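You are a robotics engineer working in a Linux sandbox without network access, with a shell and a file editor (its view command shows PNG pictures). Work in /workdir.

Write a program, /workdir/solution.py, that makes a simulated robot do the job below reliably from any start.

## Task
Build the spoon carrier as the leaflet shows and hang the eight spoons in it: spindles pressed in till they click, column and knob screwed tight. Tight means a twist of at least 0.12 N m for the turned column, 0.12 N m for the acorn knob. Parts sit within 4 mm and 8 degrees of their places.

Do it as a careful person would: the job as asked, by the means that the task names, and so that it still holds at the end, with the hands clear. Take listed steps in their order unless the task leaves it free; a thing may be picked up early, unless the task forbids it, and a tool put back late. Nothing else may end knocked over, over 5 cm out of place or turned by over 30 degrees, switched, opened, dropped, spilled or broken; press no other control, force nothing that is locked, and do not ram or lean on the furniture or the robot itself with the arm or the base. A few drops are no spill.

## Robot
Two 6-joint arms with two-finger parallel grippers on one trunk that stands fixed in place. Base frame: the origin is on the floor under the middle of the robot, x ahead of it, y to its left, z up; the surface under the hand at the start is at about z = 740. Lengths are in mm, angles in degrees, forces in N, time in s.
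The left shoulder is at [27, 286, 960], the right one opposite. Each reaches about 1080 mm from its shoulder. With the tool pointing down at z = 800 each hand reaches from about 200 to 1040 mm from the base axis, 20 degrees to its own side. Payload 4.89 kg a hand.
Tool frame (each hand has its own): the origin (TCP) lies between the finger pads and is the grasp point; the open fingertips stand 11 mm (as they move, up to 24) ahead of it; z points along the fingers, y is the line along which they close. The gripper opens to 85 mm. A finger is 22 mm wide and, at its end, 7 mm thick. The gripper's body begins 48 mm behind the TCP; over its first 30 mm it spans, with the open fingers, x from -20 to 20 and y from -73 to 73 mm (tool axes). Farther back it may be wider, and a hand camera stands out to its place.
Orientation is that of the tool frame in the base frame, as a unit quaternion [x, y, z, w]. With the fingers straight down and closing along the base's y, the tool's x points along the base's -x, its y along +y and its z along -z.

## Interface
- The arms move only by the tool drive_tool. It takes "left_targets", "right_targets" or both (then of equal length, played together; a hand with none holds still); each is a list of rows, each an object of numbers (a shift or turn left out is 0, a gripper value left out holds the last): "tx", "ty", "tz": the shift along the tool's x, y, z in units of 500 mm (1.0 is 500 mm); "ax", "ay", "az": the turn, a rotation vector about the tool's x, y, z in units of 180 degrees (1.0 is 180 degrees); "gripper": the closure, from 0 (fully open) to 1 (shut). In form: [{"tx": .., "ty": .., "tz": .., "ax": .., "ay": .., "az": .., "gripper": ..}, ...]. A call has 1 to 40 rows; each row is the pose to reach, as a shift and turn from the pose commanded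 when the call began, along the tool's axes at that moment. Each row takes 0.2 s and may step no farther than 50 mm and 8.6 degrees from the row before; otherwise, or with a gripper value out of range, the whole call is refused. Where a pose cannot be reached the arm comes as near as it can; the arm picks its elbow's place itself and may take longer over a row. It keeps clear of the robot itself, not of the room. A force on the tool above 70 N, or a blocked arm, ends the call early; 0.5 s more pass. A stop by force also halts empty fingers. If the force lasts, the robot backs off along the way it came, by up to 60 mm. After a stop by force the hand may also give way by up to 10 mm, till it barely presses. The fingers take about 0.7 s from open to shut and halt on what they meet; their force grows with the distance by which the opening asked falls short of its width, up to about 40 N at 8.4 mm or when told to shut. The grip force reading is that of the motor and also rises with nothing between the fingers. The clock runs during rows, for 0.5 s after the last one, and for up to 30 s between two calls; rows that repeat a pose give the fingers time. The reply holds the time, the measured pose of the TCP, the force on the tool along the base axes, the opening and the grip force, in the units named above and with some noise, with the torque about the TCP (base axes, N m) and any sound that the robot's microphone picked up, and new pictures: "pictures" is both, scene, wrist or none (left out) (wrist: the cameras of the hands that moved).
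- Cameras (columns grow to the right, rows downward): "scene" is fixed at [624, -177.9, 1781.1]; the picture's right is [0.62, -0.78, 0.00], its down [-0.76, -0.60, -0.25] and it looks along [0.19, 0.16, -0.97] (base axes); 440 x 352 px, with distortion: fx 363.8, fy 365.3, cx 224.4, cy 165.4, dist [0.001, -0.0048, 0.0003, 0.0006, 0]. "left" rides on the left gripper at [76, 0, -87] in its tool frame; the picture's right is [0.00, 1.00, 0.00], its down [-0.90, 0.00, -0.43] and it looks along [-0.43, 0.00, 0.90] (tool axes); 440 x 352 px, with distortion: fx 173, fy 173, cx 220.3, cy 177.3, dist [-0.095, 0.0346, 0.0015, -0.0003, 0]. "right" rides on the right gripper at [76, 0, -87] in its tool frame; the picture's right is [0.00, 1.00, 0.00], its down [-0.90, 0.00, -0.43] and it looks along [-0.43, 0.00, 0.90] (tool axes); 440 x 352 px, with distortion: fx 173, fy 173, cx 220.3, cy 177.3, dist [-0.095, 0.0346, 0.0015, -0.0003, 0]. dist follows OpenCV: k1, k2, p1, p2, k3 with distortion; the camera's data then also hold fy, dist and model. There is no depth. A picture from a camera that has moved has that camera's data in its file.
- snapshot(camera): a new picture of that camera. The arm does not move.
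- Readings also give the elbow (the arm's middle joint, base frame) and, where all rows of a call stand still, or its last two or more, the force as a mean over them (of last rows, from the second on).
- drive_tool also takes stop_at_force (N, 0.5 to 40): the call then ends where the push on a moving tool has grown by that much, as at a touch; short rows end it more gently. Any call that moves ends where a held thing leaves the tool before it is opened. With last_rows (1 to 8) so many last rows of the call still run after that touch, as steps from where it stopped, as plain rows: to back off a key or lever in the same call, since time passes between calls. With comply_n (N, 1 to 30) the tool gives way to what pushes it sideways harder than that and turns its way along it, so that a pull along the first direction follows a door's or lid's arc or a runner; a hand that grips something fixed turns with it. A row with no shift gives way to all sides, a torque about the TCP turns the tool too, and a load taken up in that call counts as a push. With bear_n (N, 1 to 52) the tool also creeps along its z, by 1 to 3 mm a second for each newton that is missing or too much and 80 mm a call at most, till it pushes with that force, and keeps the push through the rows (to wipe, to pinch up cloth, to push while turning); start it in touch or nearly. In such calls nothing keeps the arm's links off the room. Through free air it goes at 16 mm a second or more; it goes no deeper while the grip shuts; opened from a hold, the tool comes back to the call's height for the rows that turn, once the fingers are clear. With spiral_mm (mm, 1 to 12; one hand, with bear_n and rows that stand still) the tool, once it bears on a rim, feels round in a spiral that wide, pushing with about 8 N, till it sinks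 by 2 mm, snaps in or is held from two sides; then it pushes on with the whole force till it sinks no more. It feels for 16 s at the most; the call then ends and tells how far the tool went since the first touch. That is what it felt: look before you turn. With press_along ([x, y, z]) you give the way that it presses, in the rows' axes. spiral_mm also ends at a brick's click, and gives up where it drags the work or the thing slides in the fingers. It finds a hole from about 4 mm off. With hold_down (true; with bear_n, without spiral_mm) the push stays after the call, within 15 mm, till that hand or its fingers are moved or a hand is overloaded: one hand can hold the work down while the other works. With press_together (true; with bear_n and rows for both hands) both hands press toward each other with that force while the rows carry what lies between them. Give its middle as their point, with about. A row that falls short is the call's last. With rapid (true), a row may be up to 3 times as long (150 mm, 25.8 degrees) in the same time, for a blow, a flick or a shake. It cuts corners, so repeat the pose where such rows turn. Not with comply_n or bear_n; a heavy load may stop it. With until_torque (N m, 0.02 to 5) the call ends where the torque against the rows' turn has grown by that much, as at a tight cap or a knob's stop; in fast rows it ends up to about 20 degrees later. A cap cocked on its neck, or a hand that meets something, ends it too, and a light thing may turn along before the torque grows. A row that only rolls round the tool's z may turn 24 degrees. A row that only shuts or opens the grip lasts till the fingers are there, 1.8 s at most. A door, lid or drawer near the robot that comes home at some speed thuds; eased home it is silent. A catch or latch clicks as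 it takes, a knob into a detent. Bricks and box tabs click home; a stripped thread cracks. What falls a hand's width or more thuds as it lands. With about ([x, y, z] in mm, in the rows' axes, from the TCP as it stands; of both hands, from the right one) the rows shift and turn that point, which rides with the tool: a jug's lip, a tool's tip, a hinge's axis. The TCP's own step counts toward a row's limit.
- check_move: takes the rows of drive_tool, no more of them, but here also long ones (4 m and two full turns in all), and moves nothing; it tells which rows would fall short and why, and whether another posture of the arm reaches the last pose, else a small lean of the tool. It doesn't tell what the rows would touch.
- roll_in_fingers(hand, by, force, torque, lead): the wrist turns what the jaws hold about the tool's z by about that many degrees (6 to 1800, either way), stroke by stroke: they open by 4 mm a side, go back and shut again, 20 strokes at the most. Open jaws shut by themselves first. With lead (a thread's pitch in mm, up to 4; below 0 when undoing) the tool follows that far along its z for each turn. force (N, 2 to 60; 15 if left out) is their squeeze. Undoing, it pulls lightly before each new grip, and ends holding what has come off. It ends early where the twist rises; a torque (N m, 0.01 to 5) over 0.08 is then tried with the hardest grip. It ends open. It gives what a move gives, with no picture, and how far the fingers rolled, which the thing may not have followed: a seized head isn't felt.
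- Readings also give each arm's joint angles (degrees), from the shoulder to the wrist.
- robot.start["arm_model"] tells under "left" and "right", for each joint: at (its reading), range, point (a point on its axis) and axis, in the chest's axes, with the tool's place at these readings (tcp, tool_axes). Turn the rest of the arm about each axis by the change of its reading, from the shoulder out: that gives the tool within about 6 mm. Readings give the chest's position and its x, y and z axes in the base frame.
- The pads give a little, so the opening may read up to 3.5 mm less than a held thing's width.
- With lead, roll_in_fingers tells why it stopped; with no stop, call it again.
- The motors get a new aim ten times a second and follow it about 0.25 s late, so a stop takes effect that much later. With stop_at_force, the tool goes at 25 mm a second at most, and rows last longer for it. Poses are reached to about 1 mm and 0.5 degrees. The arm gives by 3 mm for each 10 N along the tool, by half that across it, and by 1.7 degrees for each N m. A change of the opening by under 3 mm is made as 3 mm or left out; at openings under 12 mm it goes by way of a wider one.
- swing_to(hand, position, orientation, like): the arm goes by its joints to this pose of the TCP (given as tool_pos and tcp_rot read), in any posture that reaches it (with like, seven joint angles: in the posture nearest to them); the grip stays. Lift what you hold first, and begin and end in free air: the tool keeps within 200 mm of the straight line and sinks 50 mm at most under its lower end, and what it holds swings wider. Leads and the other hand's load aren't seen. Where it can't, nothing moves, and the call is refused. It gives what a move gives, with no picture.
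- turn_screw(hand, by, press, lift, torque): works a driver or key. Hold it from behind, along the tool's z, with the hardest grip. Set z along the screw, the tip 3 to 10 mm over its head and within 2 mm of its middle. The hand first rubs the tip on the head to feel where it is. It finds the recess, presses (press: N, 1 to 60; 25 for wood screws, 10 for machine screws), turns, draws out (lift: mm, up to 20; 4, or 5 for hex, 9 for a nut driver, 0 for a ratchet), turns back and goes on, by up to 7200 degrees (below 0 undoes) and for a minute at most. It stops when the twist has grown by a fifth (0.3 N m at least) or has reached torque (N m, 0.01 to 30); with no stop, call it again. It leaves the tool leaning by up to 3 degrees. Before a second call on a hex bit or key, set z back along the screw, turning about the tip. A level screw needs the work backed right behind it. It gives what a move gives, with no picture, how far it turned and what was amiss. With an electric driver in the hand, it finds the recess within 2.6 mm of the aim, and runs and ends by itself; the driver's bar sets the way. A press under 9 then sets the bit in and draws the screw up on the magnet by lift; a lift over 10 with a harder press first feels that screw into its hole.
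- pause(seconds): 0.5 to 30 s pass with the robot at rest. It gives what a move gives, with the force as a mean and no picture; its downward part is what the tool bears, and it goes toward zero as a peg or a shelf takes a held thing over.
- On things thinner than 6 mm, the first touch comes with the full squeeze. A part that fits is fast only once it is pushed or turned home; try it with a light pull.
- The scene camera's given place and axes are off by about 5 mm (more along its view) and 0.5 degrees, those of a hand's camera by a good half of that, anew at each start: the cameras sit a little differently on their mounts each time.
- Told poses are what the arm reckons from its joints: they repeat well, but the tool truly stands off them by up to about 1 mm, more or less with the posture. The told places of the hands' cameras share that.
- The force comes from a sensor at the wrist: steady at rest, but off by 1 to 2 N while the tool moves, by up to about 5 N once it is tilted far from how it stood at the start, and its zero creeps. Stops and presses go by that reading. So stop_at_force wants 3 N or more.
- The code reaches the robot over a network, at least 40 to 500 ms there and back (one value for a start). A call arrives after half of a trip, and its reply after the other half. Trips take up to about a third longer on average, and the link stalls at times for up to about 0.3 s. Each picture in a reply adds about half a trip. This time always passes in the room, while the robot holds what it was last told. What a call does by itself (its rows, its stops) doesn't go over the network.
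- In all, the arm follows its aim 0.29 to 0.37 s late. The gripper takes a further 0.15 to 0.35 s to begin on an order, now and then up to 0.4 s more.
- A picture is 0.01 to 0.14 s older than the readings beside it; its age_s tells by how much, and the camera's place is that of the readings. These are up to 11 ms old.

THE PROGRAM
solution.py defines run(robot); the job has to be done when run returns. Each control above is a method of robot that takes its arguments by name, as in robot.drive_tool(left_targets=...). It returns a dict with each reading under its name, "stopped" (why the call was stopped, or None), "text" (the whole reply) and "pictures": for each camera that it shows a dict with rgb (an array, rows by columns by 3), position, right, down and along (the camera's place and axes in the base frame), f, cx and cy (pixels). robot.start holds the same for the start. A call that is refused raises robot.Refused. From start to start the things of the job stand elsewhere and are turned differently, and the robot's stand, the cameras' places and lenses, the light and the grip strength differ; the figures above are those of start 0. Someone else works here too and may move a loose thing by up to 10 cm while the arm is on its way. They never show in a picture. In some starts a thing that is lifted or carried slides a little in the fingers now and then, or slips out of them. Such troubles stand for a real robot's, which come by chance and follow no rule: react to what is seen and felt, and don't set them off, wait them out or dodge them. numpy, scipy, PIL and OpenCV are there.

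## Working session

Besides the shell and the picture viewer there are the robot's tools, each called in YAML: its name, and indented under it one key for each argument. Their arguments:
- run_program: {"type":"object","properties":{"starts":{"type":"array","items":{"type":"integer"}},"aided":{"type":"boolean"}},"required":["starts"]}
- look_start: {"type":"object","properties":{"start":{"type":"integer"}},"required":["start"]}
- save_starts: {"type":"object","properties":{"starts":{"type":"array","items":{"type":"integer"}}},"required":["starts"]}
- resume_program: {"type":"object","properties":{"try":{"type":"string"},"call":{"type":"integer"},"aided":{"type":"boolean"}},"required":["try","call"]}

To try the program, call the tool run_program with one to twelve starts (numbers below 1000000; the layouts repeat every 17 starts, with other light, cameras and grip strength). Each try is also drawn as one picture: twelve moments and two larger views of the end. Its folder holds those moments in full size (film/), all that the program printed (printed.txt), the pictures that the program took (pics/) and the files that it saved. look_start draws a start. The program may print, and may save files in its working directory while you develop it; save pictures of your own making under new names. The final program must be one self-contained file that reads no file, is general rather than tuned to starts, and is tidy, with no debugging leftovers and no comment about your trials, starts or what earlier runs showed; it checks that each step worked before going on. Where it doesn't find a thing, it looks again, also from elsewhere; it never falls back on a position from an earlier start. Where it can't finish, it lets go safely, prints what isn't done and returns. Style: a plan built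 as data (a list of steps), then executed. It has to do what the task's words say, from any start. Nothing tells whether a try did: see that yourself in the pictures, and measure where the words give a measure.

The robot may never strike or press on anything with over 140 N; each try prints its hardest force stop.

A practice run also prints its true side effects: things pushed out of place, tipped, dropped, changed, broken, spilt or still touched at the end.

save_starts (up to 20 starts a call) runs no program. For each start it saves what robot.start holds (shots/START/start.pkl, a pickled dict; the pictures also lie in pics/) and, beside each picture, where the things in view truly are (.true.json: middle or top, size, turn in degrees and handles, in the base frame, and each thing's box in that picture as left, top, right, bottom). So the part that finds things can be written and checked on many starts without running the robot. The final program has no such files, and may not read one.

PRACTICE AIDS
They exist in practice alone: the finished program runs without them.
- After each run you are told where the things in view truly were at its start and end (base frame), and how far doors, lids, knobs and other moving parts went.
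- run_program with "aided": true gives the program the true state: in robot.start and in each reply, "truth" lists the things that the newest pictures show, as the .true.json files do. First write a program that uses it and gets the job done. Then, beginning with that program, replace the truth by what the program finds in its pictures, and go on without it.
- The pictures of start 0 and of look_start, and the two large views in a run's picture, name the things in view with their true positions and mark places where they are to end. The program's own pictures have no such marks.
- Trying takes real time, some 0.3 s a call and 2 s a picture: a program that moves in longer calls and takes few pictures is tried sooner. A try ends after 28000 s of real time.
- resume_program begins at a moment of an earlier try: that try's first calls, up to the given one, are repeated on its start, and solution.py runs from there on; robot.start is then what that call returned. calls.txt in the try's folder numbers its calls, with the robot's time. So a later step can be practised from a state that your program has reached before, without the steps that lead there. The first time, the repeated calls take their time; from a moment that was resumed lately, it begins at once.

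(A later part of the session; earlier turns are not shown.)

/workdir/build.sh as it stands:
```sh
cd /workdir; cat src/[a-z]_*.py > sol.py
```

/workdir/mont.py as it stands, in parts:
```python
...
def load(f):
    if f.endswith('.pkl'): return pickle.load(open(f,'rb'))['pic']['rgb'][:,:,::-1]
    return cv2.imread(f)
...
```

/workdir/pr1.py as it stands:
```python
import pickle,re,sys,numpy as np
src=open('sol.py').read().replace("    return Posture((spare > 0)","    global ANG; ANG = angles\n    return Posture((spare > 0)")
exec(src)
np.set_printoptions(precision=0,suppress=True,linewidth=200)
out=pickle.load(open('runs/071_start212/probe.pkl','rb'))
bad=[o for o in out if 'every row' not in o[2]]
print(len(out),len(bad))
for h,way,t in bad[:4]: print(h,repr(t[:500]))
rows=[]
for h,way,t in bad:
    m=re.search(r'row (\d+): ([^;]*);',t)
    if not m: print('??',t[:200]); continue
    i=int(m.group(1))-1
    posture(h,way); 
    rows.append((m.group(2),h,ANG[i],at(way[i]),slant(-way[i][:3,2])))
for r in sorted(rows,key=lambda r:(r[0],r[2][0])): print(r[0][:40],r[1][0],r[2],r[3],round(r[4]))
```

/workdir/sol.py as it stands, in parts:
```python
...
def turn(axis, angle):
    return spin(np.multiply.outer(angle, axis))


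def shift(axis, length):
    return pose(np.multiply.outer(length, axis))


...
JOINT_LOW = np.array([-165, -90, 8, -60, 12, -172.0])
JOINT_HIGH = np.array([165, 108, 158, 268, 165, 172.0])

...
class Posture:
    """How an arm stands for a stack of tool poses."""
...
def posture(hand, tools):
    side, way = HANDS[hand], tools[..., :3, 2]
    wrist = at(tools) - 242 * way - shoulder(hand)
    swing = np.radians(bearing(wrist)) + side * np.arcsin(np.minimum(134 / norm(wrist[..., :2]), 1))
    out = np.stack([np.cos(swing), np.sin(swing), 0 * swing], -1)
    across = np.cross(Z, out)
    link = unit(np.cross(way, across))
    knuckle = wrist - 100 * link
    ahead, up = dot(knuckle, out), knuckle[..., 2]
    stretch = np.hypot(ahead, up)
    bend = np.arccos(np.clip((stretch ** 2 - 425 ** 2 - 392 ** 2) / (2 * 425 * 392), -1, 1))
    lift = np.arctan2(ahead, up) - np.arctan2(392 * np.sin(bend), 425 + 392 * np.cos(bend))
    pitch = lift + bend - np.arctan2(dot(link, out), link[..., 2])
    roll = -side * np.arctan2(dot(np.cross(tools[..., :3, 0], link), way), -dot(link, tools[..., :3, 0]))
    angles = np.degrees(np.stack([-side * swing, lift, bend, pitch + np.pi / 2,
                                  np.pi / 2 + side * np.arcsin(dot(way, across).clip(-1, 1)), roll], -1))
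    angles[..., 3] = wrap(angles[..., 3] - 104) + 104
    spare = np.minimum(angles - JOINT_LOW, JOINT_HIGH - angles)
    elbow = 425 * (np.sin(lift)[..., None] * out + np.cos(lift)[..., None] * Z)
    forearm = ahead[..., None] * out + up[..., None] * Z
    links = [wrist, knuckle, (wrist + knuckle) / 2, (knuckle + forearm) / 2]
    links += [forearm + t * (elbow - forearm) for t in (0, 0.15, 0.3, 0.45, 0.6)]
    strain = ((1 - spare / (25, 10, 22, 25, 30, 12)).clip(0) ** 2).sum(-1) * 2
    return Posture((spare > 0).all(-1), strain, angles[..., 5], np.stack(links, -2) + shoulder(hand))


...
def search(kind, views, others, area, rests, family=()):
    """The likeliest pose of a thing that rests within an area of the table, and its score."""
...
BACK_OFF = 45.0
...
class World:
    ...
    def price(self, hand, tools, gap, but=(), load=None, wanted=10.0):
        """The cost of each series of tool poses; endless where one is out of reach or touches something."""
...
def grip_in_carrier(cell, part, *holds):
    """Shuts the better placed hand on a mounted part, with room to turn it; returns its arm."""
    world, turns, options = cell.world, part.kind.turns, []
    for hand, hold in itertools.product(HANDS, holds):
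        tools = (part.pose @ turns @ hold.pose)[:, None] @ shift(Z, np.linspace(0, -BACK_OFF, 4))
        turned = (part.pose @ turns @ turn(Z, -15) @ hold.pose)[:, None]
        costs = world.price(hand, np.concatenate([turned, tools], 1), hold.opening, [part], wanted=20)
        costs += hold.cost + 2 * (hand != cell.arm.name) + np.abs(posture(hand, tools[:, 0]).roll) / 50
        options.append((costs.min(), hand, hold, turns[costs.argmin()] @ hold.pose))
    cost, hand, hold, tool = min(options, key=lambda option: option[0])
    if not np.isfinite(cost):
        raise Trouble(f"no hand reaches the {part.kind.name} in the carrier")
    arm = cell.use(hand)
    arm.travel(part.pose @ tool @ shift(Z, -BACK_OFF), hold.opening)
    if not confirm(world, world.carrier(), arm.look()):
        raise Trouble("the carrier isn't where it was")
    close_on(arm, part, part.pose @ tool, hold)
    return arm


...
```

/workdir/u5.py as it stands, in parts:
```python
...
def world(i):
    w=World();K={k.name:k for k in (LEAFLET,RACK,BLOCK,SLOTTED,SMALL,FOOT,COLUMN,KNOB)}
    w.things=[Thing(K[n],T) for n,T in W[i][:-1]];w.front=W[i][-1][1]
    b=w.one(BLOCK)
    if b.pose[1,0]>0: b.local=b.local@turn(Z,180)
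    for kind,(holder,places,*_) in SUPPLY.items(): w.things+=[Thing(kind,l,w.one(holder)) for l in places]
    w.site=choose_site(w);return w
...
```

```bash
cd /workdir; cat >> pr1.py <<'E'
print('--- reachable rows by wrist angle')
ok=[]
for h,way,t in out:
    m=re.search(r'row (\d+): ([^;]*);',t)
    n=30 if not m else int(m.group(1))-1
    posture(h,way); ok+=[(*a,) for a in ANG[:n]]
ok=np.array(ok)
print(np.histogram(ok[:,4],[0,15,20,25,30,35,40,135,140,143,146,149,152,155,158,161,165]))
print(ok[ok[:,4]>147][np.argsort(ok[ok[:,4]>147][:,4])])
print(ok.min(0),ok.max(0))
E
OMP_NUM_THREADS=1 python pr1.py | sed -n '/--- reach/,$p'
cat > pr2.py <<'E'
import pickle,glob,numpy as np
src=open('sol.py').read().replace("    return Posture((spare > 0)","    global ANG; ANG = angles\n    return Posture((spare > 0)")
exec(src)
A=[]
for f in glob.glob('runs/06[0-9]*/v*.pkl'):
    d=pickle.load(open(f,'rb')); posture(d['hand'],d['tool']); A.append(ANG)
A=np.array(A); print(len(A)); print(np.histogram(A[:,4],[0,15,20,25,30,35,40,130,135,140,143,146,149,152,155,158,161,165]))
E
OMP_NUM_THREADS=1 python pr2.py
```

```text
--- reachable rows by wrist angle
(array([    8,    19,    42,    74,   124,   180, 20086,   123,    58,    52,    37,    21,     7,     5,     4,     2]), array([  0,  15,  20,  25,  30,  35,  40, 135, 140, 143, 146, 149, 152, 155, 158, 161, 165]))
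[[  21.   34.   90.  118.  147.  -82.]
 [  33.   35.   90.   74.  147.  -12.]
 [  33.   38.   83.  149.  147.  137.]
 [  25.   47.   93.  194.  147.  -35.]
 [  53.   50.   84.  150.  147.  -20.]
 [  35.   34.   75.   60.  147. -111.]
 [  28.   52.   68.  161.  147.  159.]
 [  23.   52.   75.  161.  147.  129.]
 [  35.   36.  118.  200.  147.  -19.]
 [  30.   25.   88.   67.  147. -102.]
 [  29.   49.   87.  173.  147. -161.]
 [  59.   77.   69.  226.  147.    0.]
 [  34.   37.   86.   68.  148.  -10.]
 [  57.   55.   84.  154.  148.   -3.]
 [  35.   37.   70.   53.  148. -113.]
 [  45.   60.   86.  194.  148.  114.]
 [  44.   38.  116.  190.  148.   82.]
 [  26.   42.   92.  195.  148.   90.]
 [  31.   28.   84.   61.  148. -103.]
 [  23.   46.  106.  191.  148.   70.]
 [  37.   73.   38.  152.  149.  149.]
 [  39.   48.   91.  161.  149. -150.]
 [  47.   46.   91.  168.  149.  129.]
 [  42.   66.   77.  181.  149.  115.]
 [  32.   31.   80.   54.  149. -105.]
 [  23.   28.  109.  118.  149.   22.]
 [  40.   61.   74.  172.  149.  136.]
 [  25.   51.   88.  197.  149.  -39.]
 [  29.   56.   62.  162.  149.  163.]
 [  22.   37.   87.  116.  149.  -84.]
 [  33.   35.   76.   47.  149. -106.]
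 [  33.   17.  127.  184.  150.  152.]
 [  28.   48.   81.  164.  150.   92.]
 [  23.   56.   71.  161.  150.  132.]
 [  34.   41.   79.  149.  150.  142.]
 [  58.   59.   79.  151.  150.   -3.]
 [  27.   46.   88.  199.  150.   90.]
 [  36.   40.  115.  203.  150.  -21.]
 [  38.   81.   24.  148.  151.  152.]
 [  26.   55.   83.  200.  151.  -43.]
 [  25.   30.  106.  114.  151.   25.]
 [  43.   70.   71.  181.  151.  118.]
 [  28.   50.   83.  202.  152.   89.]
 [  24.   59.   66.  162.  152.  135.]
 [  23.   40.   84.  112.  152.  -86.]
 [  29.   52.   77.  165.  152.   94.]
 [  35.   45.   74.  149.  152.  146.]
 [  35.   21.  125.  187.  152.  157.]
 [  37.   43.  112.  207.  153.  -25.]
 [  27.   60.   77.  204.  153.  -48.]
 [  44.   75.   63.  181.  154.  119.]
 [  28.   64.   70.  207.  154.  -54.]
 [  36.   49.   69.  150.  155.  150.]
 [  38.   47.  108.  210.  155.  -29.]
 [  36.   24.  123.  191.  155.  161.]
 [  40.   51.  103.  214.  157.  -34.]
 [  37.   53.   64.  150.  158.  153.]
 [  38.   28.  121.  195.  158.  165.]
 [  41.   55.   98.  219.  160.  -40.]
 [  37.   57.   58.  151.  160.  156.]
 [  39.   31.  118.  199.  161.  167.]
 [  38.   62.   50.  152.  163.  158.]
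 [  40.   35.  115.  205.  163.  169.]]
[ -35.  -26.    8.   19.   12. -171.] [ 59.  95. 151. 258. 163. 172.]
3318
(array([   0,    0,    0,    0,    2,   15, 3275,    8,   13,    3,    0,
          0,    2,    0,    0,    0,    0]), array([  0,  15,  20,  25,  30,  35,  40, 130, 135, 140, 143, 146, 149,
       152, 155, 158, 161, 165]))
```

```bash
cd /workdir; cp -r src src_old11; cat ed.py | head -20; python - <<'E'
import re
p='src/b_robot.py'; s=open(p).read()
s=s.replace("JOINT_HIGH = np.array([165, 108, 158, 268, 165, 172.0])","JOINT_HIGH = np.array([165, 108, 158, 268, 147, 172.0])  # A wrist folded any farther brings the hand against the arm.")
s=s.replace("(25, 10, 22, 25, 30, 12)","(25, 10, 22, 25, 22, 12)")
open(p,'w').write(s)
p='src/h_job.py'; s=open(p).read()
old="""        tools = (part.pose @ turns @ hold.pose)[:, None] @ shift(Z, np.linspace(0, -BACK_OFF, 4))
        turned = (part.pose @ turns @ turn(Z, -15) @ hold.pose)[:, None]
        costs = world.price(hand, np.concatenate([turned, tools], 1), hold.opening, [part], wanted=20)
"""
new="""        way = hold.pose @ shift(Z, np.linspace(0, -BACK_OFF, 4))
        tools = (part.pose @ turns)[:, None] @ np.r_[way, turn(Z, -15) @ way]
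        costs = world.price(hand, tools, hold.opening, [part], wanted=20)
"""
assert old in s
open(p,'w').write(s.replace(old,new))
E
sh build.sh; awk 'length>120' sol.py; diff sol.py sol_final_c.py; cat fake.py | head -90; nproc
```

```text
def sub(p,a,b):
    s=open('/workdir/src/'+p).read(); assert s.count(a)==1,(p,s.count(a),a); open('/workdir/src/'+p,'w').write(s.replace(a,b))
def between_(p,a,z,b):
    s=open('/workdir/src/'+p).read(); i=s.index(a); j=s.index(z,i); open('/workdir/src/'+p,'w').write(s[:i]+b+s[j:])
117c117
< JOINT_HIGH = np.array([165, 108, 158, 268, 147, 172.0])  # A wrist folded any farther brings the hand against the arm.
---
> JOINT_HIGH = np.array([165, 108, 158, 268, 165, 172.0])
186c186
<     strain = ((1 - spare / (25, 10, 22, 25, 22, 12)).clip(0) ** 2).sum(-1) * 2
---
>     strain = ((1 - spare / (25, 10, 22, 25, 30, 12)).clip(0) ** 2).sum(-1) * 2
1599,1601c1599,1601
<         way = hold.pose @ shift(Z, np.linspace(0, -BACK_OFF, 4))
<         tools = (part.pose @ turns)[:, None] @ np.r_[way, turn(Z, -15) @ way]
<         costs = world.price(hand, tools, hold.opening, [part], wanted=20)
---
>         tools = (part.pose @ turns @ hold.pose)[:, None] @ shift(Z, np.linspace(0, -BACK_OFF, 4))
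>         turned = (part.pose @ turns @ turn(Z, -15) @ hold.pose)[:, None]
>         costs = world.price(hand, np.concatenate([turned, tools], 1), hold.opening, [part], wanted=20)
"""kinematic dry run: planning only"""
import sol,sys,time,pickle
from sol import *
np.set_printoptions(precision=1,suppress=True,linewidth=170)
class Fake:
    class Refused(Exception): pass
    def __init__(s):
        s.T={'left':pose((536,165,1004))@DOWN,'right':pose((632,-267,1092))@DOWN};s.g={'left':85.,'right':85.};s.t=0;s.start=s.rep();s.width=0;s.n=0
    def rep(s,**k):
        d=dict(stopped=None,clock=s.t)
        for h in HANDS: d.update({h+'_wrist_force':[0,0,0],h+'_tool_pos':at(s.T[h]),h+'_tcp_rot':Rotation.from_matrix(s.T[h][:3,:3]).as_quat(),h+'_finger_gap':s.g[h],h+'_ft_torque':[0,0,0]})
        d.update(k);return d
    def drive_tool(s,**k):
        h='left' if 'left_targets' in k else 'right';rows=k[h+'_targets'];assert len(rows)<=40
        P=np.array([s.T[h]]+[s.T[h]@pose(np.array([r['tx'],r['ty'],r['tz']])*500)@spin(np.array([r['ax'],r['ay'],r['az']])*180) for r in rows])
        D=inverse(P[:-1])@P[1:];assert norm(at(D)).max()<48 and norm(rotation_vector(D)).max()<8.2,(norm(at(D)).max(),norm(rotation_vector(D)).max())
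        s.T[h]=P[-1];s.t+=.2*len(rows)+.8
        if 'stop_at_force' in k and s.cell.arms[h].held is not None: s.T[h]=shift(Z,7)@P[-1];return s.rep(stopped='force') if len(rows)<21 or norm(at(D[-1]))<.1 else (s.T.__setitem__(h,P[-1]) or s.rep())
        if 'gripper' in rows[-1]: s.g[h]=max((1-rows[-1]['gripper'])*85,s.width)
        if 'bear_n' in k: return s.rep(heard='snap',stopped='x')
        if 'until_torque' in k: return s.rep(stopped='torque grew')
        return s.rep()
    def roll_in_fingers(s,**k): s.t+=140;return s.rep(**{'fingers rolled':720})
def dry(w,front,verbose=False):
    r=Fake();cell=Cell(r);r.cell=cell;W=cell.world;K={k.name:k for k in (LEAFLET,RACK,BLOCK,SLOTTED,SMALL,FOOT,COLUMN,KNOB)}
    W.things=[Thing(K[n],T) for n,T in w];W.front=front
    b=W.one(BLOCK)
    if b.pose[1,0]>0: b.local=b.local@turn(Z,180)
    for kind,(holder,places,*_) in SUPPLY.items(): W.things+=[Thing(kind,l,W.one(holder)) for l in places]
    class V:
        def __init__(s,arm): s.eye=at(arm.pose@pose(CAMERA));r.t+=.5;r.n+=1
    Arm.look=lambda a:V(a);sol.confirm=lambda *a:True
    sol.locate=lambda w,t,*a:(1,t.pose,None)
    def co(arm,part,tool,hold):
        r.width=hold.width;CO(arm,part,tool,hold);r.width=0
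    def tw(arm,part):
        return .2
    log=[]
    def pk(arm,m):
        c=handling(W,m.part.kind,[seat_of(m.part)],[m.part],[m.grasp],[arm.name])[0].min();c2=handling(W,m.part.kind,[m.seat],[m.part],[m.grasp],[arm.name])[0].min()
        j=[g is m.grasp for g in m.part.kind.grasps].index(True)
        log.append(f"{m.part.kind.name[:3]}{'' if m.seat.in_carrier else '>'}:{arm.name[0]}{j}/{c:.0f}/{c2:.0f}");PK(arm,m)
    def mc(cell,angle=0): log.append(f"T{angle}");MC(cell,angle)
    sol.close_on,sol.pick,sol.twist,sol.move_carrier=co,pk,tw,mc
    t=time.time();ok=True
    for st in PLAN[1:]:
        if not attempt(cell,st): ok=False;break
    print('OK' if ok else 'FAIL',W.site[:2].round(),f'{r.t:.0f}s {r.n}pics cpu{time.time()-t:.0f}',' '.join(log),flush=True)
    return ok
CO,PK,MC=sol.close_on,sol.pick,sol.move_carrier
if __name__=='__main__':
    W=pickle.load(open('tmp/worlds.pkl','rb'))
    for i in map(int,sys.argv[1:]):
        print(i,end=' ');dry(W[i][:-1],W[i][-1][1])
2
```

```bash
cd /workdir; export OMP_NUM_THREADS=1; python -c "
import pickle;W=pickle.load(open('tmp/worlds.pkl','rb'));print(type(W),len(W),list(W)[:20] if isinstance(W,dict) else '')"; (timeout 560 python fake.py 0 1 2 3 4 5 6 7 8 > tmp/fa.txt 2>&1 &) ; timeout 560 python fake.py 9 10 11 12 13 14 15 16 > tmp/fb.txt 2>&1; sleep 15; cat tmp/fa.txt tmp/fb.txt
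```

```text
<class 'dict'> 17 [0, 1, 2, 3, 4, 5, 6, 7, 8, 9, 10, 11, 12, 13, 14, 15, 16]
0 OK [692. -16.] 2213s 77pics cpu54 sma>:l0/0/0 foo>:l4/0/0 kno>:r8/2/0 col>:l101/5/4 col:l5/0/0 slo:l0/0/0 spi:l1/0/0 spi:l0/0/0 spi:l0/0/0 spi:l0/0/0 spi:l0/0/0 spi:l1/0/0 spi:l1/0/0 spi:l3/1/2 sma:l0/0/0 kno:r0/0/0 spo:r0/3/1 spo:r2/3/3 spo:r4/3/3 T-135 spo:r0/3/1 spo:r2/0/3 spo:r3/0/2 T-135 spo:r2/3/3 spo:r3/0/2
1 OK [692. -16.] 2175s 74pics cpu49 foo>:l4/0/0 kno>:r10/2/0 kno>:r8/0/1 col:l7/0/0 slo:l0/0/0 spi:l0/0/0 spi:l0/0/0 spi:l0/0/0 spi:l0/0/0 spi:l0/0/0 spi:l1/0/0 spi:l0/0/0 spi:l3/1/2 sma:l0/0/0 kno:r0/0/0 spo:r0/3/1 spo:r2/0/3 spo:r4/3/3 T-135 spo:r0/3/1 spo:r2/0/3 spo:r3/0/2 T-135 spo:r2/3/3 spo:r3/0/2
2 OK [692.  32.] 2125s 71pics cpu30 foo>:l0/0/0 kno>:l5/0/0 col:l4/0/0 slo:l0/0/0 spi:l0/0/0 spi:l0/0/0 spi:l0/0/0 spi:l0/0/0 spi:l0/0/0 spi:l0/0/0 spi:l0/0/0 spi:l3/1/2 sma:l0/0/0 kno:r0/0/0 spo:r0/3/2 spo:r0/3/4 spo:r4/3/3 T-135 spo:r0/3/2 spo:r0/3/4 spo:r3/0/2 T-135 spo:r0/3/4 spo:r3/0/2
3 OK [692. -16.] 2202s 77pics cpu41 sma>:l0/0/0 foo>:l5/0/0 kno>:l8/0/0 col>:l26/3/2 col:r4/0/0 slo:r0/0/0 spi:l0/0/0 spi:l0/0/0 spi:l0/0/0 spi:l0/0/0 spi:l0/0/0 spi:l0/0/0 spi:l0/0/0 spi:l3/1/2 sma:l0/0/0 kno:r0/0/0 spo:r0/3/1 spo:r2/3/3 spo:r4/3/3 T-135 spo:r0/3/1 spo:r2/0/3 spo:r3/0/2 T-135 spo:r2/3/3 spo:r3/0/2
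4 OK [696.  -8.] 2129s 70pics cpu30 kno>:r24/3/2 col:l4/0/0 slo:l0/0/0 spi:l1/0/0 spi:l0/0/0 spi:l0/0/0 spi:l0/0/0 spi:l0/0/0 spi:l1/0/0 spi:l1/0/0 spi:l3/1/2 sma:l0/0/0 kno:r0/0/0 spo:r0/3/1 spo:r0/3/4 spo:r4/3/3 T-135 spo:r0/3/1 spo:r0/3/4 spo:r2/1/3 T-135 spo:r4/3/3 spo>:r4/2/1 spo:r0/0/4
5 OK [692.  16.] 2157s 74pics cpu42 sma>:l0/0/0 foo>:l5/0/0 kno>:l5/0/0 col:l5/3/0 slo:l0/0/0 spi:l0/0/0 spi:l0/0/0 spi:l0/0/0 spi:l0/0/0 spi:l0/0/0 spi:l0/0/0 spi:l0/0/0 spi:l3/1/2 sma:l0/0/0 kno:l0/1/0 spo:r0/3/1 spo:r0/3/4 spo:r4/3/3 T-135 spo:r0/3/1 spo:r0/0/4 spo:r4/3/3 T-135 spo:r0/3/4 spo:r3/1/2
6 OK [692. -16.] 2222s 77pics cpu54 sma>:l0/0/0 foo>:l5/1/0 kno>:l6/0/0 col>:r10/3/1 col:r4/0/0 slo:r0/1/0 spi:l1/0/0 spi:l0/0/0 spi:l0/0/0 spi:l0/0/0 spi:l0/0/0 spi:l1/0/0 spi:l1/0/0 spi:l3/1/2 sma:l0/0/0 kno:l0/0/0 spo:r0/3/1 spo:r2/3/3 spo:r4/3/3 T-135 spo:r0/3/1 spo:r2/0/3 spo:r3/0/2 T-135 spo:r2/3/3 spo:r3/0/2
7 OK [692. -16.] 2164s 74pics cpu37 sma>:l0/0/0 foo>:l0/0/0 kno>:r3/1/0 col:l4/0/0 slo:l0/0/0 spi:l1/0/0 spi:l0/0/0 spi:l0/0/0 spi:l0/0/0 spi:l0/0/0 spi:l1/0/0 spi:l1/0/0 spi:l3/1/2 sma:l0/0/0 kno:l2/1/1 spo:r0/3/1 spo:r2/3/3 spo:r4/3/3 T-135 spo:r0/3/1 spo:r2/0/3 spo:r3/0/2 T-135 spo:r2/3/3 spo:r3/0/2
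8 OK [692.  56.] 2236s 81pics cpu57 sma>:l0/0/0 foo>:l5/0/0 kno>:l11/1/1 kno>:l8/0/0 col:l22/3/2 slo:l0/0/0 spi:l1/0/0 spi:l0/0/0 spi:l0/0/0 spi:l0/0/0 spi:l0/0/0 spi:l1/0/0 spi:l1/0/0 spi:l3/1/2 sma:l0/0/0 kno:l0/0/0 spo:r0/3/2 spo:r3/3/2 spo:l4/3/3 T-135 spo:r0/3/2 spo:r3/3/2 spo>:r0/0/0 spo:l5/1/3 T-135 spo:r0/3/4 spo:r3/1/2
9 OK [684.  88.] 2225s 79pics cpu70 col>:l4/0/0 foo>:l4/1/0 kno>:r12/3/1 kno>:r8/0/0 col:l4/0/0 slo:l0/0/0 spi:l0/0/0 spi:l0/0/0 spi:l0/0/0 spi:l0/0/0 spi:l0/0/0 spi:l1/0/0 spi:l1/0/0 spi:l3/1/2 sma:l3/1/1 kno:r0/0/0 spo:r0/3/1 spo:l3/3/3 spo:l4/3/3 T-135 spo:r3/3/3 spo:l3/3/3 spo:l5/1/3 T-135 spo:l2/3/3 spo:l3/1/3
10 OK [692.   8.] 2180s 77pics cpu39 sma>:l0/0/0 foo>:l5/0/0 kno>:l8/0/0 col>:l10/1/1 col:l6/0/1 slo:l0/0/0 spi:l0/0/0 spi:l0/0/0 spi:l0/0/0 spi:l0/0/0 spi:l0/0/0 spi:l0/0/0 spi:l0/0/0 spi:l3/1/2 sma:l0/0/0 kno:l0/0/0 spo:r0/3/1 spo:r0/3/4 spo:r4/3/3 T-135 spo:r0/3/1 spo:r0/3/4 spo:r3/1/2 T-135 spo:r0/3/4 spo:r3/1/2
11 OK [692. -16.] 2183s 74pics cpu39 foo>:l4/0/0 kno>:l5/1/0 col>:l10/1/1 col:r4/0/0 slo:l0/0/0 spi:l0/0/0 spi:l0/0/0 spi:l0/0/0 spi:l0/0/0 spi:l0/0/0 spi:l1/0/0 spi:l0/0/0 spi:l3/1/2 sma:l0/0/0 kno:l0/0/0 spo:r0/3/1 spo:r2/3/3 spo:r4/3/3 T-135 spo:r0/3/1 spo:r2/0/3 spo:r3/0/2 T-135 spo:r2/3/3 spo:r3/0/2
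12 OK [692.  24.] 2170s 74pics cpu38 foo>:l0/0/0 kno>:l22/3/2 col>:l59/3/3 col:l5/0/0 slo:l0/0/0 spi:l0/0/0 spi:l0/0/0 spi:l0/0/0 spi:l0/0/0 spi:l0/0/0 spi:l0/0/0 spi:l0/0/0 spi:l3/1/2 sma:l0/0/0 kno:l0/0/0 spo:r0/3/2 spo:r0/3/4 spo:r4/3/3 T-135 spo:r0/3/2 spo:r0/0/4 spo:r4/3/3 T-135 spo:r0/3/4 spo:r3/1/2
13 OK [692.  56.] 2191s 76pics cpu50 foo>:l0/0/0 kno>:l13/1/1 kno>:l8/0/0 col:l4/0/0 slo:l0/0/0 spi:l0/0/0 spi:l0/0/0 spi:l0/0/0 spi:l0/0/0 spi:l0/0/0 spi:l0/0/0 spi:l0/0/0 spi:l3/1/2 sma:l0/0/0 kno:l0/0/0 spo:r0/3/2 spo:r3/3/2 spo:l4/3/3 T-135 spo:r0/3/2 spo:r3/0/2 spo:l5/1/3 T-135 spo:r0/3/4 spo:r3/0/2
14 OK [684.  88.] 2224s 78pics cpu59 kno>:l8/0/0 foo>:l3/1/1 kno>:l8/0/0 col:l20/3/2 slo:l0/0/0 spi:l0/0/0 spi:l0/0/0 spi:l0/0/0 spi:l0/0/0 spi:l0/0/0 spi:l0/0/0 spi:l0/0/0 spi:l3/1/2 sma:l3/1/1 kno:l2/1/1 spo:l0/3/1 spo:l3/3/3 spo:l4/3/3 T-135 spo:r3/3/3 spo:l3/3/3 spo:l5/3/3 T-135 spo:r2/0/3 spo>:r0/0/0 spo:l2/0/3
15 OK [692. -16.] 2178s 74pics cpu48 foo>:l0/0/0 kno>:r5/0/0 col>:r37/1/1 col:r3/0/0 slo:l0/0/0 spi:l0/0/0 spi:l0/0/0 spi:l0/0/0 spi:l0/0/0 spi:l0/0/0 spi:l0/0/0 spi:l0/0/0 spi:l3/1/2 sma:l3/1/1 kno:r0/0/0 spo:r0/3/1 spo:r2/3/3 spo:r4/3/3 T-135 spo:r0/3/1 spo:r2/0/3 spo:r3/1/2 T-135 spo:r2/4/3 spo:r3/1/2
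16 OK [692. -16.] 2179s 77pics cpu64 foo>:l0/0/0 kno>:l14/2/1 kno>:l8/0/0 col>:l37/1/1 col:l5/0/0 slo:l0/0/0 spi:l0/0/0 spi:l0/0/0 spi:l0/0/0 spi:l0/0/0 spi:l0/0/0 spi:l1/0/0 spi:l1/0/0 spi:l3/1/2 sma:l3/1/1 kno:r0/0/0 spo:r0/3/1 spo:r2/0/3 spo:r4/3/3 T-135 spo:r0/3/1 spo:r2/0/3 spo:r3/0/2 T-135 spo:r2/3/3 spo:r3/0/2
```

```bash
cd /workdir; OMP_NUM_THREADS=1 python sigcheck.py | grep -v " top$"; cp sol.py solution.py; cp sol.py sol_final_d.py
```

```text
(no output)
```

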